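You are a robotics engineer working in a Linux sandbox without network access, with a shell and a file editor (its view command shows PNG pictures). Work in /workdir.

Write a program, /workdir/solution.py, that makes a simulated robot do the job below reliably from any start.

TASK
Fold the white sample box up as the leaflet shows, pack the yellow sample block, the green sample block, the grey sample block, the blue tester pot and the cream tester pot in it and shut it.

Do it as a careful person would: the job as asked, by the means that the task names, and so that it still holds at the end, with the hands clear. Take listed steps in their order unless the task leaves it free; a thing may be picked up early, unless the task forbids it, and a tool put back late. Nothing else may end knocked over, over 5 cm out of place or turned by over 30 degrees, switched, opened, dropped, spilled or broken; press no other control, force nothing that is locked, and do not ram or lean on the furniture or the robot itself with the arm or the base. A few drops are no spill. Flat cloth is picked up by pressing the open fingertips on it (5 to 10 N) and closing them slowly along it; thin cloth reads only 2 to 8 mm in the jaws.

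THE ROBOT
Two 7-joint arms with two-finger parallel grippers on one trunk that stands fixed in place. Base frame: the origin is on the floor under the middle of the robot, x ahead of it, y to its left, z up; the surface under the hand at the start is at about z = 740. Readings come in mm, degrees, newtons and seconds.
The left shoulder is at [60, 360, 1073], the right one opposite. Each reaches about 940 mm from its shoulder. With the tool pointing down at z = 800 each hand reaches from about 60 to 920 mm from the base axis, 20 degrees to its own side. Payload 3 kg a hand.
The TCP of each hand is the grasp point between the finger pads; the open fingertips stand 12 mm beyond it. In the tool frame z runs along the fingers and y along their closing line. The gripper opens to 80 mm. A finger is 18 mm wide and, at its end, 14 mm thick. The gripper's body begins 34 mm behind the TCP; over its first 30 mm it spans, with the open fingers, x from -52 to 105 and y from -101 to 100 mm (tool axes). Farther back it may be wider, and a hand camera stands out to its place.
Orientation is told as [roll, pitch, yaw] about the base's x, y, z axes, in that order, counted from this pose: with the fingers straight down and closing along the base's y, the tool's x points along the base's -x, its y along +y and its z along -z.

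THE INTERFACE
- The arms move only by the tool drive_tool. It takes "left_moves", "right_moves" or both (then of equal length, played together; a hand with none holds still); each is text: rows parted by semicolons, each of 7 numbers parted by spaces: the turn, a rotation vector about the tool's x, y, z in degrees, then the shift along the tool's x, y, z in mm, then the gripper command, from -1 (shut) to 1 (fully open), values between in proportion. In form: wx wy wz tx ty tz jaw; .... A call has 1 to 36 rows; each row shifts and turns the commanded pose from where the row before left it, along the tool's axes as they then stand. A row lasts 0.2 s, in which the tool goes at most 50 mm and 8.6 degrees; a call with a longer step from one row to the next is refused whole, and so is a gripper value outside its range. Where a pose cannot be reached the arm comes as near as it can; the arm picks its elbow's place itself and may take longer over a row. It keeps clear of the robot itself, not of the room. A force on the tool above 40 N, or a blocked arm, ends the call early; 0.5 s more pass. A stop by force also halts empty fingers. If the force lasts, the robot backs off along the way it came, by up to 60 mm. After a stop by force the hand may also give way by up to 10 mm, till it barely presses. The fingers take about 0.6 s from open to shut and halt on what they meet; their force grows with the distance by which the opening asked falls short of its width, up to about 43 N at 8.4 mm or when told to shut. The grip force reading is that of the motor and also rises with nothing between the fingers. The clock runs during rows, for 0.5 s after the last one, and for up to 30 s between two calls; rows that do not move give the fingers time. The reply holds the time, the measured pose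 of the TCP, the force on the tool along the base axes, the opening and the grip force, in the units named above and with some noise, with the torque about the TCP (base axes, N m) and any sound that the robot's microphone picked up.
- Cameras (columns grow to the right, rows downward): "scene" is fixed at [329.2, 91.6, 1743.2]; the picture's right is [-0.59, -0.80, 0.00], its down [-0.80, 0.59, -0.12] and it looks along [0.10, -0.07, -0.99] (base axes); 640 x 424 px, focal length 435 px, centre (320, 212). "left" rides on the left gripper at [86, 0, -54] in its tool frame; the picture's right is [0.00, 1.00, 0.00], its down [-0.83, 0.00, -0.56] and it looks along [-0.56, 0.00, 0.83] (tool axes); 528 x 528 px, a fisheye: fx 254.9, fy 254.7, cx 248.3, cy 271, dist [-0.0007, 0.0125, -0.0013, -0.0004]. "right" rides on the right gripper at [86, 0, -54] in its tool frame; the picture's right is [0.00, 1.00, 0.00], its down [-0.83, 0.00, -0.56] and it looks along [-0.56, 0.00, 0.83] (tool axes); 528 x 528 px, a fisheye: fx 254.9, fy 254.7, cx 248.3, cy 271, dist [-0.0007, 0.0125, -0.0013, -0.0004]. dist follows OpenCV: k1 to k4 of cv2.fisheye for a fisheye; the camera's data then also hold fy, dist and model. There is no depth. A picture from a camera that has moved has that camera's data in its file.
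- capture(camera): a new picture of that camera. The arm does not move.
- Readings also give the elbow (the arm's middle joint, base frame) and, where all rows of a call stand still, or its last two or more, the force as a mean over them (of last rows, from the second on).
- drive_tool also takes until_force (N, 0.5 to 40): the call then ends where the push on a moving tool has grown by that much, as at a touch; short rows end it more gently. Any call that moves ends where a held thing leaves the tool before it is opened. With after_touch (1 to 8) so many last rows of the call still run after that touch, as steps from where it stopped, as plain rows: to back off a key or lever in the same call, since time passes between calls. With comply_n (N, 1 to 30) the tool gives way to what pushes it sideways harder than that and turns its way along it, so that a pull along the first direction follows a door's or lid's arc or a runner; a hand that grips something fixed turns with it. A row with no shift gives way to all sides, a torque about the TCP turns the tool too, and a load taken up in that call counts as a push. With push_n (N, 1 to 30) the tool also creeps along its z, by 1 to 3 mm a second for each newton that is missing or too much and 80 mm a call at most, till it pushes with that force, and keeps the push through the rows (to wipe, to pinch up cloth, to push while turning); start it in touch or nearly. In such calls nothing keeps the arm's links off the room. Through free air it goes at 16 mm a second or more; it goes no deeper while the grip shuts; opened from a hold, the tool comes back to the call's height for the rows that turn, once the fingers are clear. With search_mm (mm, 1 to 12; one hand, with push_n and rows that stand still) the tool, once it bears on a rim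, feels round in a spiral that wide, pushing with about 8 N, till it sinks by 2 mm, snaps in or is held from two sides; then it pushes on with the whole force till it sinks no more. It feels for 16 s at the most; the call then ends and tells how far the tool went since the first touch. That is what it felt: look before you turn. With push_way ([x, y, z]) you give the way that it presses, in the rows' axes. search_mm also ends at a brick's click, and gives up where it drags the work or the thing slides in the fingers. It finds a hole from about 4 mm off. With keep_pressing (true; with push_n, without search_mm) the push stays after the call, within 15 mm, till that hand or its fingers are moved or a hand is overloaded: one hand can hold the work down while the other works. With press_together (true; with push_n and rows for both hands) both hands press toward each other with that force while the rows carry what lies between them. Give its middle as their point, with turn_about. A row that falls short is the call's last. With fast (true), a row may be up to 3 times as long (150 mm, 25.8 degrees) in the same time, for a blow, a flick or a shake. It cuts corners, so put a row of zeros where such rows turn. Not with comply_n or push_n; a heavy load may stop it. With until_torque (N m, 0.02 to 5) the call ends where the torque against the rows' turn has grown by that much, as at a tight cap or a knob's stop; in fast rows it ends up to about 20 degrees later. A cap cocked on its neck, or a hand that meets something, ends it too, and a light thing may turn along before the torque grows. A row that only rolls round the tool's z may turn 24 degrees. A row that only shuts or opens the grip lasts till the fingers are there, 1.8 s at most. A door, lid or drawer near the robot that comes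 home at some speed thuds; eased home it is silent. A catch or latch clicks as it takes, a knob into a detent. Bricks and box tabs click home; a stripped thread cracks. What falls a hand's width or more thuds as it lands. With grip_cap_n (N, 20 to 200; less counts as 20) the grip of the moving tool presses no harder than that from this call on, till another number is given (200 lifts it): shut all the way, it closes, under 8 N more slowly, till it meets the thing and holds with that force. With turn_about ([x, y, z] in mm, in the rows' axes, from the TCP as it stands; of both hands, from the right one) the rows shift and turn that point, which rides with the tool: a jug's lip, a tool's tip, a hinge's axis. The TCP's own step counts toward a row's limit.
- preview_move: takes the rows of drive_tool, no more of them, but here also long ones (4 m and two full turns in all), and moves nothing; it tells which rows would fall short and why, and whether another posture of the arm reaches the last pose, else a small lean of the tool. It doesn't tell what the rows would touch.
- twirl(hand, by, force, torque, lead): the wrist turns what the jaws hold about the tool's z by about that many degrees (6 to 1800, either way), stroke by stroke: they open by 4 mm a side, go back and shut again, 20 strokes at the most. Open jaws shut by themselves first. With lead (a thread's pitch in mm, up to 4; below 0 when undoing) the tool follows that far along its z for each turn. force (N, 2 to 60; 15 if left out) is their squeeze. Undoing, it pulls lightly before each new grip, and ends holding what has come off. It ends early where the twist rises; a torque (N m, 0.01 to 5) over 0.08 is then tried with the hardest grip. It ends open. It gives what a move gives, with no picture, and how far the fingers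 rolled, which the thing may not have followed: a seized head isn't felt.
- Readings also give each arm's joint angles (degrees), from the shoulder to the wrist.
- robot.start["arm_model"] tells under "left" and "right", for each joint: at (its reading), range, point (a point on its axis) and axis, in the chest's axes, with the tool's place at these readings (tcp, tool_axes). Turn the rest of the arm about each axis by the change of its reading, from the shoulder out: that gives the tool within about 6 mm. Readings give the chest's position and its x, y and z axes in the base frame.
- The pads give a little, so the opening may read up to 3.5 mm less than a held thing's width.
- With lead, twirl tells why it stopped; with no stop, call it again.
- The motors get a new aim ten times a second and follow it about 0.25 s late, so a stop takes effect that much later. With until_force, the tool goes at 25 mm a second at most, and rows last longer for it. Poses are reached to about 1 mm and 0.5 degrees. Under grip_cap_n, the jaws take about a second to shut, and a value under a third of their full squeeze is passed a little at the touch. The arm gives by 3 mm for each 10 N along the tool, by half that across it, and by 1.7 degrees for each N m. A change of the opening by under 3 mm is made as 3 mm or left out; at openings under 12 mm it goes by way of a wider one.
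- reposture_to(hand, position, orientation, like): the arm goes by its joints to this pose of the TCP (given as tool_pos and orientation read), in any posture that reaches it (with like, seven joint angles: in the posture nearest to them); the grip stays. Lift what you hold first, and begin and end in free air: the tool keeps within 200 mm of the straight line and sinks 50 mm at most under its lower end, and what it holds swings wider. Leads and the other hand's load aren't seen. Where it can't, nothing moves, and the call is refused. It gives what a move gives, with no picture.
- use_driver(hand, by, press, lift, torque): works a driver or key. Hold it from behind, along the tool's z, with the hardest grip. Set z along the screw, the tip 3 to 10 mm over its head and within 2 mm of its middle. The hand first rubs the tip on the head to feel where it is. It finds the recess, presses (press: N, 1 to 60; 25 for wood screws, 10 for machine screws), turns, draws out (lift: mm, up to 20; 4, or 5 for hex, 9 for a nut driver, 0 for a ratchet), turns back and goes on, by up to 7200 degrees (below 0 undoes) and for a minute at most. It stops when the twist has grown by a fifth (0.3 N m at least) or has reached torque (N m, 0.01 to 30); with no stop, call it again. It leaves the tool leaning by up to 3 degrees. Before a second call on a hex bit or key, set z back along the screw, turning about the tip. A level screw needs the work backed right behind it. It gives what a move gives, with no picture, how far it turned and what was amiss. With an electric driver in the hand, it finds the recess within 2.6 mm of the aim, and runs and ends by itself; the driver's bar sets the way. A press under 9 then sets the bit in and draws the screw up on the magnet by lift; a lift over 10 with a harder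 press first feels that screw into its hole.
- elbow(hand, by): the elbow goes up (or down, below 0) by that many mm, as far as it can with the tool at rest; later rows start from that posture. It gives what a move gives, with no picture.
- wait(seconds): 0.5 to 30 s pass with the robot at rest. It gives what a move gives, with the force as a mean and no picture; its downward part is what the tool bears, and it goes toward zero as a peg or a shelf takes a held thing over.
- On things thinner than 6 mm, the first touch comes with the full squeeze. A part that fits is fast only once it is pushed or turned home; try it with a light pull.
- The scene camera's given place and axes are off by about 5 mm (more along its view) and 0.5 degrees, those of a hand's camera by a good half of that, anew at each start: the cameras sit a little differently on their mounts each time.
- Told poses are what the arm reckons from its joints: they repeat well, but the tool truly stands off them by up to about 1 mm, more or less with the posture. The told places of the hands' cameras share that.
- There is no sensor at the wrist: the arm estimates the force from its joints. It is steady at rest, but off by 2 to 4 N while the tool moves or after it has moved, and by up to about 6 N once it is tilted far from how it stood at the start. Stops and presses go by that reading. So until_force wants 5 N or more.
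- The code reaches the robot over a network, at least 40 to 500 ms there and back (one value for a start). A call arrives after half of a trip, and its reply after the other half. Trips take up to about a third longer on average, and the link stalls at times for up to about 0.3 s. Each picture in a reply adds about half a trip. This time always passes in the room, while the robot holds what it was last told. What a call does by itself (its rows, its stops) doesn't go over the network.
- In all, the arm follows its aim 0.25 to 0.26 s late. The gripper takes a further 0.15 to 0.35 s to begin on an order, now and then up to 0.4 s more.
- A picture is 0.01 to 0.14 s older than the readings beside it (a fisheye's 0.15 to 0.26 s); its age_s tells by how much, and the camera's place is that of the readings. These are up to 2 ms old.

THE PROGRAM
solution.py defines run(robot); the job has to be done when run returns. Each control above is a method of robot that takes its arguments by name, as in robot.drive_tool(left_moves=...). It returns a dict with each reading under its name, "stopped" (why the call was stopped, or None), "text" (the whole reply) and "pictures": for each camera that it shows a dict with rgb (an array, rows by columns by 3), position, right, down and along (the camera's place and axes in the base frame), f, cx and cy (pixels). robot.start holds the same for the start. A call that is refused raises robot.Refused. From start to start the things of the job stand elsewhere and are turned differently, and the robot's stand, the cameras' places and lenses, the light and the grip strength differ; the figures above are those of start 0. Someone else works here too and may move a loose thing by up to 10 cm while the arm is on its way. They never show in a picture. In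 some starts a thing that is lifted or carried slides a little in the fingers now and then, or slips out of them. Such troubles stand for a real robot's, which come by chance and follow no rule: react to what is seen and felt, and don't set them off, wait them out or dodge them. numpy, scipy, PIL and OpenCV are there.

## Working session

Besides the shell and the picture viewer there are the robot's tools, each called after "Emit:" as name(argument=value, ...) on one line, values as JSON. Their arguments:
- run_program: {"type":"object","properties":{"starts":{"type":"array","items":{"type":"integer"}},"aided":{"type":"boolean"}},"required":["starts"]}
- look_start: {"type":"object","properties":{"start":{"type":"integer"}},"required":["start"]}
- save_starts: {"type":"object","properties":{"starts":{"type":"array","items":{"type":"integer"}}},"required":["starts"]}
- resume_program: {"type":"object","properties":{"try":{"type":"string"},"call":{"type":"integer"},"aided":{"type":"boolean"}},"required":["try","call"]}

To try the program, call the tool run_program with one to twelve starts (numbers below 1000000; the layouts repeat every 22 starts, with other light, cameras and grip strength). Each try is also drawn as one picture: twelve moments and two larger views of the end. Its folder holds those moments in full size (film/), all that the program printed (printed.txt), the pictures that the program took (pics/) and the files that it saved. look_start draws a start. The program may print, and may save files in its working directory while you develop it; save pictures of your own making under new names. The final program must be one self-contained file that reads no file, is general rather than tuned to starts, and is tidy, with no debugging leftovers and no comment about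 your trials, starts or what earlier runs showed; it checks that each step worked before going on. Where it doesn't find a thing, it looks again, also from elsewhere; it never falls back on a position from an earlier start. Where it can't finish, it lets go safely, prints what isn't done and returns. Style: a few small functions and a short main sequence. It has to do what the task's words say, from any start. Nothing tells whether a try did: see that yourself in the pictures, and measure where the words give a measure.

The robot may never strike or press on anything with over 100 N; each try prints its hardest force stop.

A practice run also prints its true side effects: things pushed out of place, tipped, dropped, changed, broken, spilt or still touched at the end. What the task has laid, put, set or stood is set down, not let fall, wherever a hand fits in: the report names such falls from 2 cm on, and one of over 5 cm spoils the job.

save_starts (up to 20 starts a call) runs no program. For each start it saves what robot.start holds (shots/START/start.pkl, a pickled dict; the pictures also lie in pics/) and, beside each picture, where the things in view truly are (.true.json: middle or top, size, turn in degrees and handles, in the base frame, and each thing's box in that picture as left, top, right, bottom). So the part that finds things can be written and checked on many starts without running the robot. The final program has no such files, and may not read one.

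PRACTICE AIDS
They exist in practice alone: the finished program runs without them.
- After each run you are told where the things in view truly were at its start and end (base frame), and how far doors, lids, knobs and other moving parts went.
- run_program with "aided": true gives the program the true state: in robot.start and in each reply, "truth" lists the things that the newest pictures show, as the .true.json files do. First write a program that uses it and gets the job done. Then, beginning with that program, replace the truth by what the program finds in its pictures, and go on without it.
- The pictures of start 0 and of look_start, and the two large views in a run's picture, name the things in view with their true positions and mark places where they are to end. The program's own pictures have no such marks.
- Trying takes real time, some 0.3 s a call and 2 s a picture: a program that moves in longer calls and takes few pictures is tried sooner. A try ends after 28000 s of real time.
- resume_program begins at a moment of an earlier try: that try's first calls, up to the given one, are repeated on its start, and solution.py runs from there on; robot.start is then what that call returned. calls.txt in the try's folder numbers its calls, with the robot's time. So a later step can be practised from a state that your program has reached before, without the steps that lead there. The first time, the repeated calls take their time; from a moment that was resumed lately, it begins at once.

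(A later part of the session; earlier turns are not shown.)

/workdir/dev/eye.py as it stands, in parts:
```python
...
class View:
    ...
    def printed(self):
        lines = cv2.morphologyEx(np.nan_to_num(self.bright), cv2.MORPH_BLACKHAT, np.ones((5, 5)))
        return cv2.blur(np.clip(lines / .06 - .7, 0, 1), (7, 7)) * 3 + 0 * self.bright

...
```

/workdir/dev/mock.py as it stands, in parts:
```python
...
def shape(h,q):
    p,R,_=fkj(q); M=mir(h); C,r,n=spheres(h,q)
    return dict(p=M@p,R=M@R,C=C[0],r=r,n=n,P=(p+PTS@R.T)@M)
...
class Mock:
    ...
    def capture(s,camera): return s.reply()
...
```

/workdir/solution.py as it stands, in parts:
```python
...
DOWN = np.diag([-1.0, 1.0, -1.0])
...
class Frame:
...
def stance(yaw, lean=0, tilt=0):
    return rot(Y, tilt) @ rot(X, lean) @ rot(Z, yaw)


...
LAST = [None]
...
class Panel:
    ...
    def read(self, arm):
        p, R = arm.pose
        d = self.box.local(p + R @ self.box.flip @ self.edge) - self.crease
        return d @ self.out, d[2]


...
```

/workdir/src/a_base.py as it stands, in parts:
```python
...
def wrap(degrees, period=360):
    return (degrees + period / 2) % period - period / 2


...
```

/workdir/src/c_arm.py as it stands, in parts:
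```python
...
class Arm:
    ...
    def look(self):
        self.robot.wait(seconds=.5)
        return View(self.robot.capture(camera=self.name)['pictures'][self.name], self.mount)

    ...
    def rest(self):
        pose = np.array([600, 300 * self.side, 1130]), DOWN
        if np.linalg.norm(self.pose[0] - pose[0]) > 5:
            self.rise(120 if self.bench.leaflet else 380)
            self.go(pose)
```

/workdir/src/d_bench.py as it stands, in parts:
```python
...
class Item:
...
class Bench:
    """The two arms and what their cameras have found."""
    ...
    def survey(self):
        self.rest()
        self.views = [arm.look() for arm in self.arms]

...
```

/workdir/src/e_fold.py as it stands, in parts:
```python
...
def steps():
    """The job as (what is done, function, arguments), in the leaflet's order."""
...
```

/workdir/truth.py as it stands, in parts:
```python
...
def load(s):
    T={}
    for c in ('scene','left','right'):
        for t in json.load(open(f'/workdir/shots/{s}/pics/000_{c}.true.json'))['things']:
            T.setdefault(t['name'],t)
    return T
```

```bash
cd /workdir && cat mk; grep -n "def hinges" -A28 dev/core.py; grep -n "def tru" -A10 dev/core.py; cat truth.py dev/leaf.json; tail -20 runs/050_start4/printed.txt; cat shots/4/pics/*scene*.true.json | head -80
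```

```text
cat dev/core.py dev/ik.py dev/$1.py > solution.py
134:def hinges(robot, tag='', cams=('left', 'right', 'scene')):
135-    T = tru(robot, cams)
136-    b = T.get('white sample box')
137-    print(tag, 'gap', gap(), 'BOX', b and (b['centre'], b['yaw'], b['tilt']), ' '.join('%s=%.0f' % (''.join(w[0] for w in n[17:].split()), t['now']) for n, t in sorted(T.items()) if n.startswith('white sample box') and abs(t.get('now', 0)) > .5))
138-    return T
139-
140-
141-def low_corner(turn):
142-    return 9 * np.sign(round(turn[2, 0], 3))
143-
144-
145-def hold(arm, box, x, y, turn, jaw, force=22):
146-    spot = box.pose((x, y, 3), turn, (low_corner(turn), 0, TIP))
147-    arm.move(above(spot, 70), above(spot, 7), jaw=jaw)
148-    if not arm.touch(above(spot, -6), 6):
149-        raise Trouble('found nothing to hold down')
150-    arm.move(*[arm.aim] * 5, push_n=force, keep_pressing=True)
151-
152-
153-class Panel:
154-    def __init__(self, box, crease, out, width, turn, wedge=1.8, jaw=80, edge=None):
155-        self.jaw = jaw
156-        self.box, self.crease, self.out, self.width = box, np.array([*crease, 0.0]), np.array([*out, 0.0]), width
157-        self.turn = rot(np.cross(Z, self.out), wedge) @ turn
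158-        self.edge = np.array([low_corner(turn), (40 if jaw == 80 else -14 - jaw / 2) * np.sign(turn[:, 1] @ self.out), TIP]) if edge is None else np.array(edge)
159-
160-    def at(self, u, z):
161-        return self.box.pose(self.crease + self.out * u + Z * z, self.turn, self.edge)
162-
127:def tru(robot, cams=('left', 'right', 'scene')):
128-    T = {}
129-    for c in cams:
130-        T.update({t['name']: t for t in robot.capture(camera=c)['truth']})
131-    return T or {"white sample box": {"centre": [425.5, -130.5, 742], "yaw": 0, "tilt": 0}}
132-
133-
134-def hinges(robot, tag='', cams=('left', 'right', 'scene')):
135-    T = tru(robot, cams)
136-    b = T.get('white sample box')
137-    print(tag, 'gap', gap(), 'BOX', b and (b['centre'], b['yaw'], b['tilt']), ' '.join('%s=%.0f' % (''.join(w[0] for w in n[17:].split()), t['now']) for n, t in sorted(T.items()) if n.startswith('white sample box') and abs(t.get('now', 0)) > .5))
import json,glob
def load(s):
    T={}
    for c in ('scene','left','right'):
        for t in json.load(open(f'/workdir/shots/{s}/pics/000_{c}.true.json'))['things']:
            T.setdefault(t['name'],t)
    return T
{"0": [715, 31, -94.0], "1": [452, 125, 85.0], "2": [701, -27, -87.0], "3": [812, -42, -86], "4": [688, -40, -91.0], "5": [502, 42, 98.0], "6": [849, 88, -82], "7": [709, 98, -92], "8": [816, 57, -90.0], "9": [703, 57, -85.0], "10": [708, -81, -93], "11": [754, 43, -89.0], "12": [447, -2, 98.0], "13": [445, 39, 92.0], "14": [727, -2, -89.0], "15": [814, 19, -93], "16": [733, -24, -94.0], "17": [758, 51, -90], "18": [745, -150, -84], "19": [741, 28, -92], "20": [447, 149, 93.0], "21": [742, -89, -83]}touched
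pressed
  >> heard: click, click
up [ 2.2  0.1 -0.4] gap 217 BOX ([426.0, -130.0, 741.0], 0.0, 0) bw=86 fw=90 iw=99 lbe=89 llw=91 ls=89 l=5 lf=48 rbe=89 rlw=92 rs=89 wt=80
130 [1.1 1.6 2.1] gap 140 BOX ([426.0, -130.0, 741.0], 0.0, 0) bw=90 fw=90 iw=99 lbe=90 llw=91 ls=89 l=39 lf=48 rbe=90 rlw=92 rs=89 wt=80
met [-0.1 -6.  -1.8] gap 122 BOX ([426.0, -133.0, 741.0], 0.0, 0) bw=90 fw=90 iw=99 lbe=90 llw=91 ls=89 l=67 lf=50 rbe=90 rlw=92 rs=89 wt=80
86 [ 1.9 -6.  -0.5] gap 91 BOX ([426.0, -133.0, 741.0], 0.0, 0) bw=90 fw=90 iw=99 lbe=90 llw=91 ls=89 l=66 lf=112 rlw=92 rs=89 wt=80
164 [-1.   0.5  2. ] gap 87 BOX ([426.0, -134.0, 741.0], 0.0, 0) bw=89 fw=90 iw=99 lbe=90 llw=91 ls=89 l=75 lf=124 rlw=92 rs=89 wt=80
170 [-1.5  5.6 14.7] gap 87 BOX ([427.0, -134.0, 741.0], 0.0, 0) bw=90 fw=90 iw=99 lbe=90 llw=91 ls=89 l=76 lf=126 rbe=90 rlw=92 rs=89 wt=80
home [2.  0.6 0.6] [ 0.7  2.2 60.8] gap 226 BOX ([427.0, -131.0, 741.0], 0.0, 0) bw=88 fw=90 iw=99 lbe=90 llw=91 ls=90 l=95 lf=85 rbe=90 rlw=91 rs=90 wt=80
eased gap 223 BOX None bw=88 fw=90 iw=99 llw=91 ls=90 l=95 rlw=91 rs=90 wt=80
end gap 337 BOX None bw=88 fw=90 iw=99 llw=91 ls=90 l=95 rs=90 wt=80
{"time_s": 0.0, "things": [{"name": "white sample box", "centre": [427.0, 6.0, 742.0], "size": [163.0, 163.0, 3.0], "yaw": -2.0, "tilt": 0, "foot_top_z": [740.0, 743.0], "box": [271, 214, 391, 338]}, {"name": "yellow sample block", "centre": [610.0, 242.0, 749.0], "size": [40.0, 55.0, 18.0], "yaw": 153.0, "tilt": 0, "foot_top_z": [740.0, 758.0]}, {"name": "white sample box inside", "top": [427.0, 8.0, 743.0], "size": [136.0, 126.0], "yaw": -2.0}, {"name": "green sample block", "centre": [634.0, 125.0, 749.0], "size": [40.0, 55.0, 18.0], "yaw": -52.0, "tilt": 0, "foot_top_z": [740.0, 758.0], "box": [190, 212, 209, 228]}, {"name": "grey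 sample block", "centre": [612.0, -97.0, 749.0], "size": [40.0, 55.0, 18.0], "yaw": 76.0, "tilt": 0, "foot_top_z": [740.0, 758.0], "box": [294, 148, 324, 183]}, {"name": "blue tester pot", "centre": [544.0, -192.0, 749.0], "size": [42.0, 42.0, 19.0], "yaw": -110.0, "tilt": 0, "foot_top_z": [740.0, 759.0], "box": [359, 151, 382, 174]}, {"name": "cream tester pot", "centre": [615.0, -207.0, 749.0], "size": [42.0, 42.0, 19.0], "yaw": 18.0, "tilt": 0, "foot_top_z": [740.0, 759.0], "box": [342, 121, 363, 144]}, {"name": "white sample box right lid wing", "centre": [531.0, 210.0, 741.0], "handles": [[544.0, 220.0, 741.0]], "moves": "turns", "axis": [-0.04, -1.0, 0.0], "pivot": [512.0, 208.0, 741.0], "now": 0.0, "shut_open": [90.0, 0.0]}, {"name": "white sample box lid", "centre": [435.0, 211.0, 741.0], "moves": "turns", "axis": [1.0, -0.04, 0.0], "pivot": [432.0, 134.0, 741.0], "now": 0.1, "shut_open": [90.0, 0.0], "box": [194, 336, 294, 395]}, {"name": "white sample box right back ear", "centre": [536.0, 106.0, 742.0], "handles": [[533.0, 126.0, 742.0]], "moves": "turns", "axis": [1.0, -0.04, 0.0], "pivot": [536.0, 79.0, 742.0], "now": -0.0, "shut_open": [90.0, 0.0]}, {"name": "white sample box lid flap", "centre": [440.0, 306.0, 741.0], "handles": [[440.0, 318.0, 741.0]], "moves": "turns", "axis": [1.0, -0.04, 0.0], "pivot": [439.0, 287.0, 741.0], "now": -0.0, "shut_open": [90.0, 0.0], "box": [170, 367, 211, 411]}, {"name": "white sample box back wall", "centre": [431.0, 111.0, 742.0], "moves": "turns", "axis": [1.0, -0.04, 0.0], "pivot": [430.0, 87.0, 742.0], "now": -0.1, "shut_open": [90.0, 0.0], "box": [282, 293, 317, 355]}, {"name": "white sample box left lid wing", "centre": [341.0, 218.0, 741.0], "handles": [[328.0, 229.0, 741.0]], "moves": "turns", "axis": [0.04, 1.0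, 0.0], "pivot": [359.0, 214.0, 741.0], "now": 0.0, "shut_open": [90.0, 0.0], "box": [282, 355, 293, 389]}, {"name": "white sample box left back ear", "centre": [326.0, 115.0, 742.0], "handles": [[337.0, 134.0, 742.0]], "moves": "turns", "axis": [1.0, -0.04, 0.0], "pivot": [324.0, 88.0, 742.0], "now": -0.0, "shut_open": [90.0, 0.0], "box": [295, 339, 334, 373]}, {"name": "white sample box right side", "centre": [532.0, 1.0, 742.0], "moves": "turns", "axis": [-0.04, -1.0, 0.0], "pivot": [508.0, 2.0, 742.0], "now": -0.0, "shut_open": [90.0, 0.0], "box": [252, 196, 336, 259]}, {"name": "white sample box right front ear", "centre": [527.0, -106.0, 742.0], "handles": [[522.0, -129.0, 742.0]], "moves": "turns", "axis": [-1.0, 0.04, 0.0], "pivot": [529.0, -77.0, 742.0], "now": 0.0, "shut_open": [90.0, 0.0], "box": [322, 183, 360, 214]}]}
```

View /workdir/start0/pics/000_scene.png

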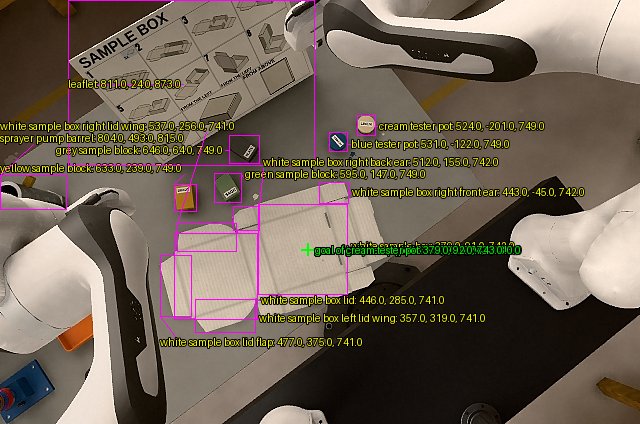

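```bash
cd /workdir && head -5 runs/050_start4/calls.txt | cut -c1-200; tail -3 runs/050_start4/calls.txt | cut -c1-200; ls runs/050_start4 runs/050_start4/pics | head -20
cat > dev/hook.py <<'EOF'


# ================================================================ DEV HOOK
import json, time, traceback
TRUTH, CALLS, CLOCK = {}, [0], [0]


def note(tag, *v):
    print('   ', tag, *[np.round(x, 1) if not isinstance(x, str) else x for x in v])


class Spy:
    def __init__(self, robot):
        self.r, self.start, self.Refused = robot, robot.start, robot.Refused

    def __getattr__(self, name):
        def call(**k):
            CALLS[0] += 1
            r = getattr(self.r, name)(**k)
            CLOCK[0] = r.get('time_s', CLOCK[0])
            if name == 'capture':
                TRUTH.update({t['name']: dict(t, at=CALLS[0]) for t in r.get('truth', [])})
            if (r.get('stopped') and ('until_force' not in k or 'its limit' in r['text'])) or 'out of reach' in r['text']:
                print('    !! call', CALLS[0], [f.name for f in traceback.extract_stack()[-7:-1]], r['text'].split('\n')[0][:230])
            if 'heard' in r['text']:
                print('    >> call', CALLS[0], [l for l in r['text'].split('\n') if 'heard' in l])
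            return r
        return call


def hinges():
    b = TRUTH.get('white sample box')
    if b:
        print('    BOX', b['centre'], b['yaw'], b['tilt'], ' '.join('%s=%.0f%s' % (''.join(w[0] for w in n[17:].split()), t['now'], '' if t['at'] > CALLS[0] - 6 else '?')
              for n, t in sorted(TRUTH.items()) if n.startswith('white sample box') and abs(t.get('now', 0)) > 1.5))


def err(name, x, y, yaw, period=360):
    t = TRUTH.get(name)
    return '%s(%.1f %.1f %.1f)' % (name.split()[0], x - t['centre'][0], y - t['centre'][1], wrap(yaw - t['yaw'], period)) if t else ''


def spy(owner, name, after):
    f = owner[name] if isinstance(owner, dict) else getattr(owner, name)

    def g(*a, **k):
        r = f(*a, **k)
        after(r, *a)
        return r
    g.__name__ = name
    owner.__setitem__(name, g) if isinstance(owner, dict) else setattr(owner, name, g)


SCORE = [0]
spy(globals(), 'fit', lambda r, *a: SCORE.__setitem__(0, r[1]))
spy(Bench, 'find_box', lambda r, b, *a: (print('    call', CALLS[0], 'box', np.round([r.x, r.y, r.yaw], 1), 'score %.2f' % SCORE[0], err('white sample box', r.x, r.y, r.yaw, 180)), hinges()))
spy(Bench, 'find_items', lambda r, b, *a: print('    items', *[err(n, i.frame.x, i.frame.y, i.frame.yaw * i.block, 180 if i.block else 1e-3) or n.split()[0] + str(i.frame.origin[:2].round()) for n, i in b.items.items()]))
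spy(Bench, 'find_leaflet', lambda r, b: note('leaflet', [b.leaflet.x, b.leaflet.y, b.leaflet.yaw], SCORE[0] * 10))
spy(globals(), 'calibrate', lambda r, *a: note('mount', r))
spy(globals(), 'take', lambda r, b, arm, item, *a: note('took', item.name, arm.name, arm.width, err(item.name, b.items[item.name].frame.x, b.items[item.name].frame.y, b.items[item.name].frame.yaw, 180)))


def dump(b):
    F = lambda f: f and [round(float(v), 2) for v in (f.x, f.y, f.yaw)] + [f.side]
    return json.dumps(dict(call=CALLS[0], leaflet=F(b.leaflet), box=F(b.box), upright=b.upright, packed=b.packed, heard=b.heard,
                           items={n: F(i.frame)[:3] for n, i in b.items.items()}, mounts=[np.round(a.mount, 2).tolist() for a in b.arms]))


def run(robot):
    b = Bench(Spy(robot))
    if STATE:
        CALLS[0] = STATE['call']
        b.leaflet, b.box, b.upright, b.packed = Frame(*STATE['leaflet']), Frame(*STATE['box']), STATE['upright'], STATE['packed']
        b.items = {n: Item(n, *v) for n, v in STATE['items'].items()}
        b.back, b.front = b.arms[::b.box.side]
        for a, m in zip(b.arms, STATE['mounts']):
            a.mount = np.array(m)
    for i, (name, step, *arguments) in list(enumerate(steps()))[FIRST:LAST + 1]:
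        print('STATE', i, dump(b))
        print('==', i, name, 't=%d' % CLOCK[0], 'cpu=%d' % time.process_time())
        try:
            insist(b, step, *arguments) if 'insist' in globals() else step(b, *arguments)
        except Exception as e:
            print('FAILED', repr(e), [(f.name, f.lineno) for f in traceback.extract_tb(e.__traceback__)][1:])
            break
    else:
        b.rest()
        print('STATE', i + 1, dump(b))
    for c in ('left', 'right', 'scene'):
        b.robot.capture(camera=c)
    hinges()
EOF
cat > mk <<'EOF'
#!/usr/bin/env python3
"""./mk [last] | ./mk RUN FIRST [LAST] | ./mk final"""
import sys, glob, json
a=sys.argv[1:]; src=''.join(open(f).read() for f in sorted(glob.glob('/workdir/src/[a-e]_*.py')))
if a==['final']: open('/workdir/solution.py','w').write(src); sys.exit()
state,first,last=None,0,99
if len(a)==1: last=int(a[0])
if len(a)>1:
    d=glob.glob('/workdir/runs/%03d_*'%int(a[0]))[0]; first=int(a[1]); last=int(a[2]) if len(a)>2 else 99
    state=[json.loads(l.split(' ',2)[2]) for l in open(d+'/printed.txt') if l.startswith('STATE %d '%first)][-1]
    print('resume',d.split('/')[-1],'call',state['call'])
open('/workdir/solution.py','w').write(src+open('/workdir/dev/hook.py').read()+'\nSTATE, FIRST, LAST = %r, %d, %d\n'%(state,first,last))
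EOF
cat > pr <<'EOF'
#!/bin/bash
grep -v ^STATE /workdir/runs/$(printf %03d $1)_*/printed.txt
EOF
chmod +x mk pr; ./mk 2; python3 -c "import solution"
```

```text
1 3.6 s reposture_to
2 6.6 s reposture_to
3 8.1 s drive_tool
4 9.2 s drive_tool
5 11.0 s drive_tool
405 912.7 s capture
406 913.0 s capture
407 913.4 s capture
runs/050_start4:
calls.txt
film
film.png
log.txt
pics
printed.txt
solution.py

runs/050_start4/pics:
413_scene.json
413_scene.png
420_left.json
420_left.png
421_right.json
421_right.png
422_scene.json
422_scene.png
424_left.json
424_left.png
```

Emit:
run_program(starts=[4], aided=true)

```text
start 4: the program ran to its end; ended at 100 s after 48 calls; force stops 0; side effects: none; picture: runs/051_start4/film.png
truly, at the start (base frame, mm): white sample box middle [427.0, 6.0, 742.0], turned -2.0 degrees; yellow sample block middle [610.0, 242.0, 749.0], turned 153.0 degrees; white sample box inside top [427.0, 8.0, 743.0], turned -2.0 degrees; green sample block middle [634.0, 125.0, 749.0], turned -52.0 degrees; grey sample block middle [612.0, -97.0, 749.0], turned 76.0 degrees; blue tester pot middle [544.0, -192.0, 749.0], turned -110.0 degrees; cream tester pot middle [615.0, -207.0, 749.0], turned 18.0 degrees; white sample box right lid wing middle [531.0, 210.0, 741.0], turned to 0.0 degrees (shut 90.0, open 0.0); white sample box lid middle [435.0, 211.0, 741.0], turned to 0.1 degrees (shut 90.0, open 0.0); white sample box right back ear middle [536.0, 106.0, 742.0], turned to -0.0 degrees (shut 90.0, open 0.0); white sample box lid flap middle [440.0, 306.0, 741.0], turned to -0.0 degrees (shut 90.0, open 0.0); white sample box back wall middle [431.0, 111.0, 742.0], turned to -0.1 degrees (shut 90.0, open 0.0); white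 sample box left lid wing middle [341.0, 218.0, 741.0], turned to 0.0 degrees (shut 90.0, open 0.0); white sample box left back ear middle [326.0, 115.0, 742.0], turned to -0.0 degrees (shut 90.0, open 0.0); white sample box right side middle [532.0, 1.0, 742.0], turned to -0.0 degrees (shut 90.0, open 0.0); white sample box right front ear middle [527.0, -106.0, 742.0], turned to 0.0 degrees (shut 90.0, open 0.0)
truly, at the end (base frame, mm): white sample box middle [427.0, 6.0, 742.0], turned -2.0 degrees; yellow sample block middle [610.0, 242.0, 749.0], turned 153.0 degrees; white sample box inside top [427.0, 8.0, 743.0], turned -2.0 degrees; green sample block middle [634.0, 125.0, 749.0], turned -52.0 degrees; grey sample block middle [612.0, -97.0, 749.0], turned 76.0 degrees; blue tester pot middle [544.0, -192.0, 749.0], turned -110.0 degrees; cream tester pot middle [615.0, -207.0, 749.0], turned 18.0 degrees; white sample box left back ear middle [326.0, 115.0, 742.0], turned to -0.0 degrees (shut 90.0, open 0.0); white sample box left lid wing middle [341.0, 218.0, 741.0], turned to 0.0 degrees (shut 90.0, open 0.0); white sample box back wall middle [431.0, 111.0, 742.0], turned to -0.1 degrees (shut 90.0, open 0.0); white sample box lid middle [435.0, 211.0, 741.0], turned to 0.1 degrees (shut 90.0, open 0.0); white sample box left side middle [322.0, 10.0, 742.0], turned to -0.0 degrees (shut 90.0, open 0.0); white sample box lid flap middle [440.0, 306.0, 741.0], turned to -0.0 degrees (shut 90.0, open 0.0); white sample box right lid wing middle [531.0, 210.0, 741.0], turned to 0.0 degrees (shut 90.0, open 0.0); white sample box right back ear middle [536.0, 106.0, 742.0], turned to -0.0 degrees (shut 90.0, open 0.0); white sample box right side middle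 [532.0, 1.0, 742.0], turned to -0.0 degrees (shut 90.0, open 0.0)
truly, parts that move: white sample box right lid wing turns from 90 (shut) to 0 (open) degrees: 0 at the start, 0 to 0 on the way, 0 at the end; white sample box lid turns from 90 (shut) to 0 (open) degrees: 0.1 at the start, 0.1 to 0.1 on the way, 0.1 at the end; white sample box right back ear turns from 90 (shut) to 0 (open) degrees: -0 at the start, -0 to -0 on the way, -0 at the end; white sample box lid flap turns from 90 (shut) to 0 (open) degrees: -0 at the start, -0 to -0 on the way, -0 at the end; white sample box back wall turns from 90 (shut) to 0 (open) degrees: -0.1 at the start, -0.1 to -0.1 on the way, -0.1 at the end; white sample box left lid wing turns from 90 (shut) to 0 (open) degrees: 0 at the start, 0 to 0 on the way, 0 at the end; white sample box left back ear turns from 90 (shut) to 0 (open) degrees: -0 at the start, -0 to -0 on the way, -0 at the end; white sample box right side turns from 90 (shut) to 0 (open) degrees: -0 at the start, -0 to -0 on the way, -0 at the end
STATE 0 {"call": 0, "leaflet": null, "box": null, "upright": false, "packed": [], "heard": 0, "items": {}, "mounts": [[0.0, 0.0, 0.0, 0.0, 0.0, 0.0], [0.0, 0.0, 0.0, 0.0, 0.0, 0.0]]}
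== 0 find the blank t=0 cpu=0
    leaflet [679.2 -41.4 -91.8] 5.4
    call 10 box [427.4   5.   -2.4] score 0.42 white(0.4 -1.0 -0.4)
    BOX [427.0, 6.0, 742.0] -2.0 0 
    mount [ 2.5 -1.7  2.1 -0.4 -0.9  1.1]
    mount [2.9 3.4 5.5 1.5 0.8 0.6]
STATE 1 {"call": 34, "leaflet": [679.25, -41.38, -91.8, 1], "box": [427.38, 5.0, -2.35, 1], "upright": false, "packed": [], "heard": 0, "items": {}, "mounts": [[2.54, -1.67, 2.14, -0.36, -0.85, 1.09], [2.89, 3.35, 5.53, 1.47, 0.84, 0.64]]}
== 1 fold the near side up t=66 cpu=21
    call 38 box [427.4   7.5  -2.5] score 0.55 white(0.4 1.5 -0.5)
    BOX [427.0, 6.0, 742.0] -2.0 0 
    items yellow(0.2 1.2 -0.5) green(-0.9 -0.3 -1.1) grey(-272.1 225.8 -75.3) blue(-0.0 -0.2 0.0) cream(-1.2 -0.3 -0.0)
FAILED Trouble('the grey sample block was not grasped') [('fold_side', 714), ('prepare', 640), ('shift', 531), ('g', 925), ('take', 491)]
    BOX [427.0, 6.0, 742.0] -2.0 0
```

```bash
cd /workdir && ls runs/051_start4/pics | grep png | tr '\n' ' '; cat dev/cam.py; cat > dev/sheet.py <<'EOF'
import sys,cv2,glob,numpy as np
# sheet.py RUN n1 n2 ... -> v/s.png
d=glob.glob('/workdir/runs/%03d_*'%int(sys.argv[1]))[0]
ims=[]
for n in sys.argv[2:]:
    for f in sorted(glob.glob(d+'/pics/%03d_*.png'%int(n))):
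        im=cv2.imread(f); im=im[:380] if im.shape[0]==528 else cv2.resize(im,(528,380)); cv2.putText(im,f.split('/')[-1],(5,15),0,.5,(0,0,255),1); ims.append(im)
k=2 if len(ims)<=4 else 3
while len(ims)%k: ims.append(ims[0]*0)
cv2.imwrite('/workdir/v/s.png',np.vstack([np.hstack(ims[i:i+k]) for i in range(0,len(ims),k)]))
EOF
```

```text
000_left.png 000_right.png 000_scene.png 010_left.png 012_right.png 016_left.png 020_left.png 023_left.png 031_right.png 035_right.png 038_right.png 045_left.png 047_right.png 052_left.png 057_left.png 058_right.png 059_scene.png 
import cv2,json,numpy as np
def loadpic(f):
    d=json.load(open(f[:-4]+'.json')); d={k:(np.array(v) if isinstance(v,list) else v) for k,v in d.items()}
    d['rgb']=cv2.imread(f)[:,:,::-1].copy(); return d
def project(c,P):
    P=np.asarray(P,float)-c['position']
    x,y,z=P@c['right'],P@c['down'],P@c['along']
    if c.get('model')=='fisheye':
        r=np.hypot(x,y)+1e-9; t=np.arctan2(r,z); k=c['dist']
        td=t*(1+k[0]*t**2+k[1]*t**4+k[2]*t**6+k[3]*t**8)
        return np.stack([c['cx']+c['f']*td*x/r,c['cy']+c['fy']*td*y/r],-1)
    return np.stack([c['cx']+c['f']*x/z,c['cy']+c['f']*y/z],-1)
def ortho(c,o,u,v,w,h,s):
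    a,b=np.meshgrid(np.arange(int(w*s))/s,np.arange(int(h*s))/s)
    P=np.asarray(o)+a[...,None]*np.asarray(u)+b[...,None]*np.asarray(v)
    q=project(c,P).astype(np.float32)
    return cv2.remap(c['rgb'],q[...,0],q[...,1],cv2.INTER_CUBIC)
```

```bash
cd /workdir && python3 dev/sheet.py 51 45 47 16 20 23 52
```

```text
(no output)
```

View /workdir/v/s.png

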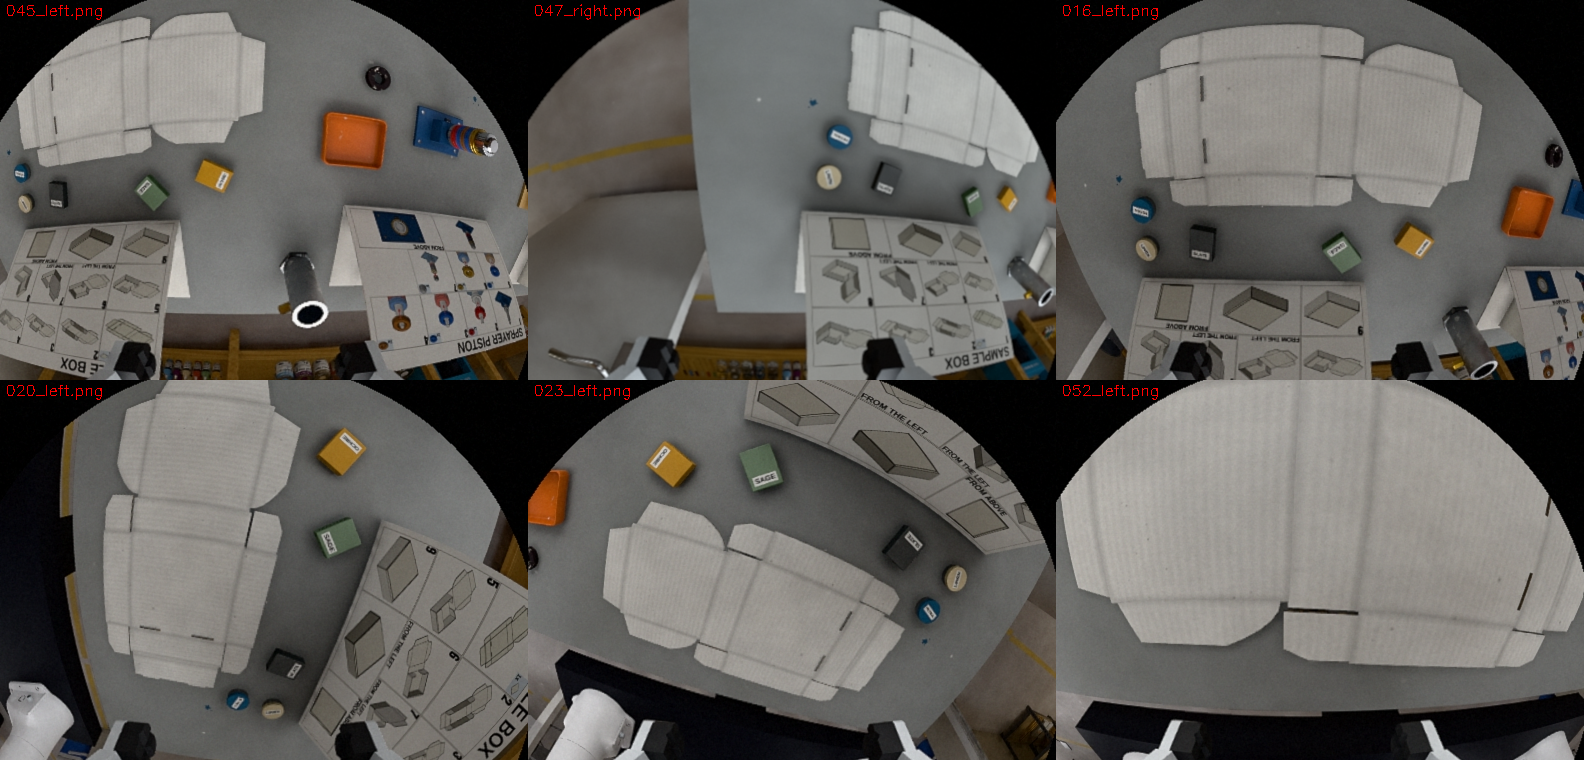

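```bash
cd /workdir && cat > dev/collect.py <<'EOF'


def run(robot):
    b = Bench(robot)
    b.survey()
    for arm in b.arms:
        for yaw in (0, -80, -160):
            try:
                arm.go((np.array([600, 0, 1060.]), stance(yaw * arm.side) @ DOWN))
                arm.look()
            except Trouble as e:
                print(e)
        arm.rest()
    robot.capture(camera='scene')
EOF
cat src/[a-e]_*.py dev/collect.py > solution.py
```

```text
(no output)
```

Emit:
run_program(starts=[1,5,12,19], aided=true)

```text
start 1: the program crashed; ended at 32 s after 21 calls; force stops 0; side effects: none; picture: runs/052_start1/film.png
truly, at the start (base frame, mm): white sample box middle [734.0, 64.0, 742.0], turned 164.0 degrees; yellow sample block middle [447.0, -153.0, 749.0], turned -168.0 degrees; white sample box inside top [734.0, 63.0, 743.0], turned 164.0 degrees; green sample block middle [523.0, 6.0, 749.0], turned -103.0 degrees; grey sample block middle [545.0, 124.0, 749.0], turned 68.0 degrees; blue tester pot middle [599.0, 259.0, 749.0], turned 72.0 degrees; cream tester pot middle [594.0, 326.0, 749.0], turned 15.0 degrees; white sample box right front ear middle [662.0, 196.0, 742.0], turned to 0.0 degrees (shut 90.0, open 0.0); white sample box lid flap middle [654.0, -225.0, 741.0], turned to -0.0 degrees (shut 90.0, open 0.0); white sample box lid middle [680.0, -133.0, 741.0], turned to 0.1 degrees (shut 90.0, open 0.0); white sample box right lid wing middle [587.0, -111.0, 741.0], turned to 0.0 degrees (shut 90.0, open 0.0); leaflet middle [356.0, 133.0, 873.0], turned 85.0 degrees; white sample box left lid wing middle [770.0, -162.0, 741.0], turned to 0.0 degrees (shut 90.0, open 0.0); white sample box inner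 wall middle [777.0, 217.0, 742.0], turned to 0.0 degrees (shut 90.0, open 0.0); white sample box right side middle [633.0, 93.0, 742.0], turned to -0.0 degrees (shut 90.0, open 0.0); white sample box wall top middle [770.0, 192.0, 742.0], turned to 0.0 degrees (shut 90.0, open 0.0)
truly, at the end (base frame, mm): white sample box middle [734.0, 64.0, 742.0], turned 164.0 degrees; yellow sample block middle [447.0, -153.0, 749.0], turned -168.0 degrees; white sample box inside top [734.0, 63.0, 743.0], turned 164.0 degrees; green sample block middle [523.0, 6.0, 749.0], turned -103.0 degrees; grey sample block middle [545.0, 124.0, 749.0], turned 68.0 degrees; blue tester pot middle [599.0, 259.0, 749.0], turned 72.0 degrees; cream tester pot middle [594.0, 326.0, 749.0], turned 15.0 degrees; white sample box right back ear middle [605.0, -8.0, 742.0], turned to -0.0 degrees (shut 90.0, open 0.0); white sample box lid flap middle [654.0, -225.0, 741.0], turned to -0.0 degrees (shut 90.0, open 0.0); white sample box right side middle [633.0, 93.0, 742.0], turned to -0.0 degrees (shut 90.0, open 0.0); orange scrap tray middle [610.0, -430.0, 752.0], turned 90.0 degrees; white sample box right lid wing middle [587.0, -111.0, 741.0], turned to 0.0 degrees (shut 90.0, open 0.0); white sample box back wall middle [706.0, -37.0, 742.0], turned to -0.1 degrees (shut 90.0, open 0.0); leaflet middle [356.0, 133.0, 873.0], turned 85.0 degrees; sprayer pump barrel middle [346.0, -343.0, 815.0], turned 120.0 degrees; white sample box lid middle [680.0, -133.0, 741.0], turned to 0.1 degrees (shut 90.0, open 0.0)
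truly, parts that move: white sample box right front ear turns from 90 (shut) to 0 (open) degrees: 0 at the start, 0 to 0 on the way, 0 at the end; white sample box lid flap turns from 90 (shut) to 0 (open) degrees: -0 at the start, -0 to -0 on the way, -0 at the end; white sample box lid turns from 90 (shut) to 0 (open) degrees: 0.1 at the start, 0.1 to 0.1 on the way, 0.1 at the end; white sample box right lid wing turns from 90 (shut) to 0 (open) degrees: 0 at the start, 0 to 0 on the way, 0 at the end; white sample box left lid wing turns from 90 (shut) to 0 (open) degrees: 0 at the start, 0 to 0 on the way, 0 at the end; white sample box inner wall turns from 90 (shut) to 0 (open) degrees: 0 at the start, 0 to 0 on the way, 0 at the end; white sample box right side turns from 90 (shut) to 0 (open) degrees: -0 at the start, -0 to -0 on the way, -0 at the end; white sample box wall top turns from 90 (shut) to 0 (open) degrees: 0 at the start, 0 to 0 on the way, 0 at the end
Traceback (most recent call last):
  File "solution.py", line 891, in run
    arm.rest()
    ~~~~~~~~^^
  File "solution.py", line 354, in rest
    self.go(pose)
    ~~~~~~~^^^^^^
  File "solution.py", line 340, in go
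    raise Trouble(f'the {self.name} arm has no room')
<run_path>.Trouble: the left arm has no room

start 5: the program crashed; ended at 30 s after 21 calls; force stops 0; side effects: none; picture: runs/052_start5/film.png
truly, at the start (base frame, mm): white sample box middle [734.0, 27.0, 741.0], turned 0.0 degrees; yellow sample block middle [583.0, -51.0, 751.0], turned 71.0 degrees; white sample box inside top [734.0, 28.0, 743.0], turned 0.0 degrees; green sample block middle [710.0, -228.0, 749.0], turned -80.0 degrees; grey sample block middle [569.0, 22.0, 749.0], turned 0.0 degrees; blue tester pot middle [587.0, 103.0, 751.0], turned 147.0 degrees; cream tester pot middle [622.0, 237.0, 752.0], turned -9.0 degrees; white sample box left lid wing middle [638.0, 234.0, 741.0], turned to -0.0 degrees (shut 90.0, open 0.0); white sample box lid middle [733.0, 232.0, 741.0], turned to 0.0 degrees (shut 90.0, open 0.0); white sample box lid flap middle [732.0, 327.0, 741.0], turned to 0.0 degrees (shut 90.0, open 0.0); white sample box left back ear middle [628.0, 131.0, 741.0], turned to 0.0 degrees (shut 90.0, open 0.0); white sample box left front ear middle [629.0, -81.0, 741.0], turned to 0.0 degrees (shut 90.0, open 0.0); white sample box inner wall middle [735.0, -132.0, 741.0], turned to -0.0 degrees (shut 90.0, open 0.0); white sample box back wall middle [733.0, 132.0, 741.0], turned to 0.0 degrees (shut 90.0, open 0.0); white sample box wall top middle [735.0, -106.0, 741.0], turned to -0.0 degrees (shut 90.0, open 0.0); sprayer pump barrel middle [396.0, -393.0, 815.0], turned 120.0 degrees
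truly, at the end (base frame, mm): white sample box middle [734.0, 27.0, 741.0], turned 0.0 degrees; yellow sample block middle [583.0, -51.0, 751.0], turned 71.0 degrees; white sample box inside top [734.0, 28.0, 743.0], turned 0.0 degrees; green sample block middle [710.0, -228.0, 749.0], turned -80.0 degrees; grey sample block middle [569.0, 22.0, 749.0], turned 0.0 degrees; blue tester pot middle [587.0, 103.0, 751.0], turned 147.0 degrees; cream tester pot middle [622.0, 237.0, 752.0], turned -9.0 degrees; leaflet middle [407.0, 29.0, 873.0], turned 98.0 degrees; white sample box left side middle [629.0, 26.0, 741.0], turned to -0.0 degrees (shut 90.0, open 0.0); sprayer pump barrel middle [396.0, -393.0, 815.0], turned 120.0 degrees; white sample box left front ear middle [629.0, -81.0, 741.0], turned to 0.0 degrees (shut 90.0, open 0.0); white sample box left back ear middle [628.0, 131.0, 741.0], turned to 0.0 degrees (shut 90.0, open 0.0); white sample box front wall middle [734.0, -79.0, 741.0], turned to -0.0 degrees (shut 90.0, open 0.0); white sample box wall top middle [735.0, -106.0, 741.0], turned to -0.0 degrees (shut 90.0, open 0.0); orange scrap tray middle [660.0, -480.0, 752.0], turned 90.0 degrees; white sample box back wall middle [733.0, 132.0, 741.0], turned to 0.0 degrees (shut 90.0, open 0.0)
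truly, parts that move: white sample box left lid wing turns from 90 (shut) to 0 (open) degrees: -0 at the start, -0 to -0 on the way, -0 at the end; white sample box lid turns from 90 (shut) to 0 (open) degrees: 0 at the start, 0 to 0 on the way, 0 at the end; white sample box lid flap turns from 90 (shut) to 0 (open) degrees: 0 at the start, 0 to 0 on the way, 0 at the end; white sample box left back ear turns from 90 (shut) to 0 (open) degrees: 0 at the start, 0 to 0 on the way, 0 at the end; white sample box left front ear turns from 90 (shut) to 0 (open) degrees: 0 at the start, 0 to 0 on the way, 0 at the end; white sample box inner wall turns from 90 (shut) to 0 (open) degrees: -0 at the start, -0 to -0 on the way, -0 at the end; white sample box back wall turns from 90 (shut) to 0 (open) degrees: 0 at the start, 0 to 0 on the way, 0 at the end; white sample box wall top turns from 90 (shut) to 0 (open) degrees: -0 at the start, -0 to -0 on the way, -0 at the end
Traceback (most recent call last):
  File "solution.py", line 891, in run
    arm.rest()
    ~~~~~~~~^^
  File "solution.py", line 354, in rest
    self.go(pose)
    ~~~~~~~^^^^^^
  File "solution.py", line 340, in go
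    raise Trouble(f'the {self.name} arm has no room')
<run_path>.Trouble: the left arm has no room

start 12: the program crashed; ended at 42 s after 33 calls; force stops 0; side effects: utility leaf is still touched; picture: runs/052_start12/film.png
truly, at the start (base frame, mm): white sample box middle [732.0, 26.0, 742.0], turned -2.0 degrees; yellow sample block middle [525.0, -194.0, 749.0], turned -71.0 degrees; white sample box inside top [732.0, 27.0, 743.0], turned -2.0 degrees; green sample block middle [525.0, -114.0, 749.0], turned 107.0 degrees; grey sample block middle [551.0, 153.0, 749.0], turned -112.0 degrees; blue tester pot middle [604.0, -347.0, 749.0], turned 125.0 degrees; cream tester pot middle [532.0, 12.0, 749.0], turned 99.0 degrees; leaflet middle [352.0, -15.0, 873.0], turned 98.0 degrees; white sample box left back ear middle [630.0, 134.0, 742.0], turned to -0.0 degrees (shut 90.0, open 0.0); white sample box left lid wing middle [643.0, 237.0, 741.0], turned to 0.0 degrees (shut 90.0, open 0.0); utility room door lever middle [284.0, 491.0, 1021.0], turned to -0.0 degrees (shut 0.0, open 40.0); white sample box left side middle [626.0, 29.0, 742.0], turned to -0.0 degrees (shut 90.0, open 0.0); sprayer pump barrel middle [346.0, -493.0, 815.0], turned 120.0 degrees; white sample box lid middle [738.0, 231.0, 741.0], turned to 0.1 degrees (shut 90.0, open 0.0); white sample box back wall middle [735.0, 131.0, 742.0], turned to -0.1 degrees (shut 90.0, open 0.0); white sample box left front ear middle [623.0, -78.0, 742.0], turned to 0.0 degrees (shut 90.0, open 0.0)
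truly, at the end (base frame, mm): white sample box middle [732.0, 26.0, 742.0], turned -2.0 degrees; yellow sample block middle [525.0, -194.0, 749.0], turned -71.0 degrees; white sample box inside top [732.0, 27.0, 743.0], turned -2.0 degrees; green sample block middle [525.0, -114.0, 749.0], turned 107.0 degrees; grey sample block middle [551.0, 153.0, 749.0], turned -112.0 degrees; blue tester pot middle [604.0, -347.0, 749.0], turned 125.0 degrees; cream tester pot middle [532.0, 12.0, 749.0], turned 99.0 degrees; white sample box left lid wing middle [643.0, 237.0, 741.0], turned to 0.0 degrees (shut 90.0, open 0.0); utility room door lever middle [303.0, 491.0, 1021.0], turned to -0.0 degrees (shut 0.0, open 40.0); leaflet middle [352.0, -15.0, 873.0], turned 98.0 degrees; white sample box left side middle [626.0, 29.0, 742.0], turned to -0.0 degrees (shut 90.0, open 0.0); white sample box left front ear middle [623.0, -78.0, 742.0], turned to 0.0 degrees (shut 90.0, open 0.0); white sample box left back ear middle [630.0, 134.0, 742.0], turned to -0.0 degrees (shut 90.0, open 0.0); white sample box lid middle [738.0, 231.0, 741.0], turned to 0.1 degrees (shut 90.0, open 0.0); white sample box lid flap middle [741.0, 326.0, 741.0], turned to -0.0 degrees (shut 90.0, open 0.0); white sample box front wall middle [728.0, -80.0, 742.0], turned to 0.0 degrees (shut 90.0, open 0.0)
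truly, parts that move: white sample box left back ear turns from 90 (shut) to 0 (open) degrees: -0 at the start, -0 to -0 on the way, -0 at the end; white sample box left lid wing turns from 90 (shut) to 0 (open) degrees: 0 at the start, 0 to 0 on the way, 0 at the end; utility room door lever turns from 0 (shut) to 40 (open) degrees: -0 at the start, -0 to -0 on the way, -0 at the end; white sample box left side turns from 90 (shut) to 0 (open) degrees: -0 at the start, -0 to -0 on the way, -0 at the end; white sample box lid turns from 90 (shut) to 0 (open) degrees: 0.1 at the start, 0.1 to 0.1 on the way, 0.1 at the end; white sample box back wall turns from 90 (shut) to 0 (open) degrees: -0.1 at the start, -0.1 to -0.1 on the way, -0.1 at the end; white sample box left front ear turns from 90 (shut) to 0 (open) degrees: 0 at the start, 0 to 0 on the way, 0 at the end; white sample box inner wall turns from 90 (shut) to 0 (open) degrees: 0 at the start, 0 to 0 on the way, 0 at the end
Traceback (most recent call last):
  File "solution.py", line 891, in run
    arm.rest()
    ~~~~~~~~^^
  File "solution.py", line 354, in rest
    self.go(pose)
    ~~~~~~~^^^^^^
  File "solution.py", line 340, in go
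    raise Trouble(f'the {self.name} arm has no room')
<run_path>.Trouble: the right arm has no room

start 19: the program crashed; ended at 36 s after 21 calls; force stops 0; side effects: none; picture: runs/052_start19/film.png
truly, at the start (base frame, mm): white sample box middle [456.0, 62.0, 742.0], turned -15.0 degrees; yellow sample block middle [719.0, 262.0, 749.0], turned -54.0 degrees; white sample box inside top [456.0, 63.0, 743.0], turned -15.0 degrees; green sample block middle [674.0, 175.0, 749.0], turned -164.0 degrees; grey sample block middle [629.0, -9.0, 749.0], turned -87.0 degrees; blue tester pot middle [610.0, -144.0, 749.0], turned -71.0 degrees; cream tester pot middle [682.0, -265.0, 749.0], turned -111.0 degrees; white sample box lid middle [509.0, 260.0, 741.0], turned to 0.1 degrees (shut 90.0, open 0.0); white sample box left lid wing middle [418.0, 288.0, 741.0], turned to 0.0 degrees (shut 90.0, open 0.0); white sample box back wall middle [483.0, 163.0, 742.0], turned to -0.1 degrees (shut 90.0, open 0.0); white sample box lid flap middle [534.0, 352.0, 741.0], turned to -0.0 degrees (shut 90.0, open 0.0); white sample box right lid wing middle [602.0, 238.0, 741.0], turned to 0.0 degrees (shut 90.0, open 0.0); white sample box left back ear middle [382.0, 190.0, 742.0], turned to -0.0 degrees (shut 90.0, open 0.0); white sample box right back ear middle [585.0, 136.0, 742.0], turned to -0.0 degrees (shut 90.0, open 0.0); white sample box left side middle [354.0, 89.0, 742.0], turned to -0.0 degrees (shut 90.0, open 0.0); white sample box right front ear middle [530.0, -69.0, 742.0], turned to 0.0 degrees (shut 90.0, open 0.0)
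truly, at the end (base frame, mm): white sample box middle [456.0, 62.0, 742.0], turned -15.0 degrees; yellow sample block middle [719.0, 262.0, 749.0], turned -54.0 degrees; white sample box inside top [456.0, 63.0, 743.0], turned -15.0 degrees; green sample block middle [674.0, 175.0, 749.0], turned -164.0 degrees; grey sample block middle [629.0, -9.0, 749.0], turned -87.0 degrees; blue tester pot middle [610.0, -144.0, 749.0], turned -71.0 degrees; cream tester pot middle [682.0, -265.0, 749.0], turned -111.0 degrees; leaflet middle [842.0, -25.0, 873.0], turned -92.0 degrees; white sample box right side middle [558.0, 35.0, 742.0], turned to -0.0 degrees (shut 90.0, open 0.0); white sample box right front ear middle [530.0, -69.0, 742.0], turned to 0.0 degrees (shut 90.0, open 0.0); utility room door lever middle [916.0, -541.0, 1021.0], turned to -0.0 degrees (shut 0.0, open 40.0); white sample box right back ear middle [585.0, 136.0, 742.0], turned to -0.0 degrees (shut 90.0, open 0.0); white sample box front wall middle [429.0, -40.0, 742.0], turned to 0.0 degrees (shut 90.0, open 0.0); white sample box wall top middle [422.0, -66.0, 742.0], turned to 0.0 degrees (shut 90.0, open 0.0); white sample box back wall middle [483.0, 163.0, 742.0], turned to -0.1 degrees (shut 90.0, open 0.0); white sample box inner wall middle [415.0, -91.0, 742.0], turned to 0.0 degrees (shut 90.0, open 0.0)
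truly, parts that move: white sample box lid turns from 90 (shut) to 0 (open) degrees: 0.1 at the start, 0.1 to 0.1 on the way, 0.1 at the end; white sample box left lid wing turns from 90 (shut) to 0 (open) degrees: 0 at the start, 0 to 0 on the way, 0 at the end; white sample box back wall turns from 90 (shut) to 0 (open) degrees: -0.1 at the start, -0.1 to -0.1 on the way, -0.1 at the end; white sample box lid flap turns from 90 (shut) to 0 (open) degrees: -0 at the start, -0 to -0 on the way, -0 at the end; white sample box right lid wing turns from 90 (shut) to 0 (open) degrees: 0 at the start, 0 to 0 on the way, 0 at the end; white sample box left back ear turns from 90 (shut) to 0 (open) degrees: -0 at the start, -0 to -0 on the way, -0 at the end; white sample box right back ear turns from 90 (shut) to 0 (open) degrees: -0 at the start, -0 to -0 on the way, -0 at the end; white sample box left side turns from 90 (shut) to 0 (open) degrees: -0 at the start, -0 to -0 on the way, -0 at the end
Traceback (most recent call last):
  File "solution.py", line 891, in run
    arm.rest()
    ~~~~~~~~^^
  File "solution.py", line 354, in rest
    self.go(pose)
    ~~~~~~~^^^^^^
  File "solution.py", line 340, in go
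    raise Trouble(f'the {self.name} arm has no room')
<run_path>.Trouble: the left arm has no room
```

```bash
cd /workdir && python3 - <<'EOF'
import truth,json
L=json.load(open('dev/leaf.json'))
for s in range(22):
    T=truth.load(s); T2=truth.load(s+22) if s<18 else {}
    for k,v in T2.items(): T.setdefault(k,v)
    print(s,L[str(s)],{k.split()[-1][:6]:[int(x) for x in v['centre'][:2]] for k,v in T.items() if 'sample' not in k and 'tester' not in k})
print([v for k,v in truth.load(12).items() if 'lever' in k or 'leaf' in k])
EOF
ls runs/052_start12/pics runs/052_start12/film | tr '\n' ' '
```

```text
0 [715, 31, -94.0] {'leafle': [811, 24], 'lever': [866, -491], 'barrel': [804, 493]}
1 [452, 125, 85.0] {'leafle': [356, 133], 'barrel': [346, -343]}
2 [701, -27, -87.0] {'barrel': [804, 393], 'tray': [540, 480], 'leafle': [797, -22]}
3 [812, -42, -86] {'tray': [640, 480], 'seal': [520, 520]}
4 [688, -40, -91.0] {'barrel': [804, 393], 'tray': [540, 480], 'leafle': [784, -42]}
5 [502, 42, 98.0] {'barrel': [396, -393], 'leafle': [407, 29]}
6 [849, 88, -82] {}
7 [709, 98, -92] {'barrel': [804, 493], 'tray': [540, 580], 'lever': [866, -491], 'seal': [420, 620]}
8 [816, 57, -90.0] {'leafle': [912, 57]}
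9 [703, 57, -85.0] {'barrel': [804, 393], 'tray': [540, 480], 'leafle': [799, 65]}
10 [708, -81, -93] {'barrel': [804, 393]}
11 [754, 43, -89.0] {'leafle': [850, 45]}
12 [447, -2, 98.0] {'leafle': [352, -15], 'lever': [284, 491], 'barrel': [346, -493]}
13 [445, 39, 92.0] {'leafle': [349, 36], 'barrel': [346, -443]}
14 [727, -2, -89.0] {'leafle': [823, 0]}
15 [814, 19, -93] {'tray': [640, 480]}
16 [733, -24, -94.0] {'leafle': [829, -31]}
17 [758, 51, -90] {'tray': [590, 530]}
18 [745, -150, -84] {}
19 [741, 28, -92] {}
20 [447, 149, 93.0] {'leafle': [351, 144], 'barrel': [346, -343]}
21 [742, -89, -83] {'barrel': [854, 343], 'tray': [590, 430]}
[{'name': 'leaflet', 'centre': [352.0, -15.0, 873.0], 'size': [420.0, 193.0, 265.0], 'yaw': 98.0, 'tilt': 0, 'foot_top_z': [740.0, 1005.0], 'box': [312, 35, 503, 221]}, {'name': 'utility room door lever', 'centre': [284.0, 491.0, 1021.0], 'handles': [[207.0, 524.0, 1022.0]], 'moves': 'turns', 'axis': [-1.0, 0.04, 0.0], 'pivot': [263.0, 452.0, 1020.0], 'now': -0.0, 'shut_open': [0.0, 40.0], 'box': [607, 223, 640, 276]}]
runs/052_start12/film: 00_0s.png 01_6s.png 02_6s.png 03_12s.png 04_19s.png 05_24s.png 06_24s.png 07_30s.png 08_36s.png 09_41s.png 10_41s.png 11_42s.png  runs/052_start12/pics: 000_left.json 000_left.png 000_right.json 000_right.png 000_scene.json 000_scene.png 010_left.json 010_left.png 012_right.json 012_right.png 015_left.json 015_left.png 019_left.json 019_left.png 022_left.json 022_left.png 030_right.json 030_right.png 034_right.json 034_right.png 037_right.json 037_right.png 
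```

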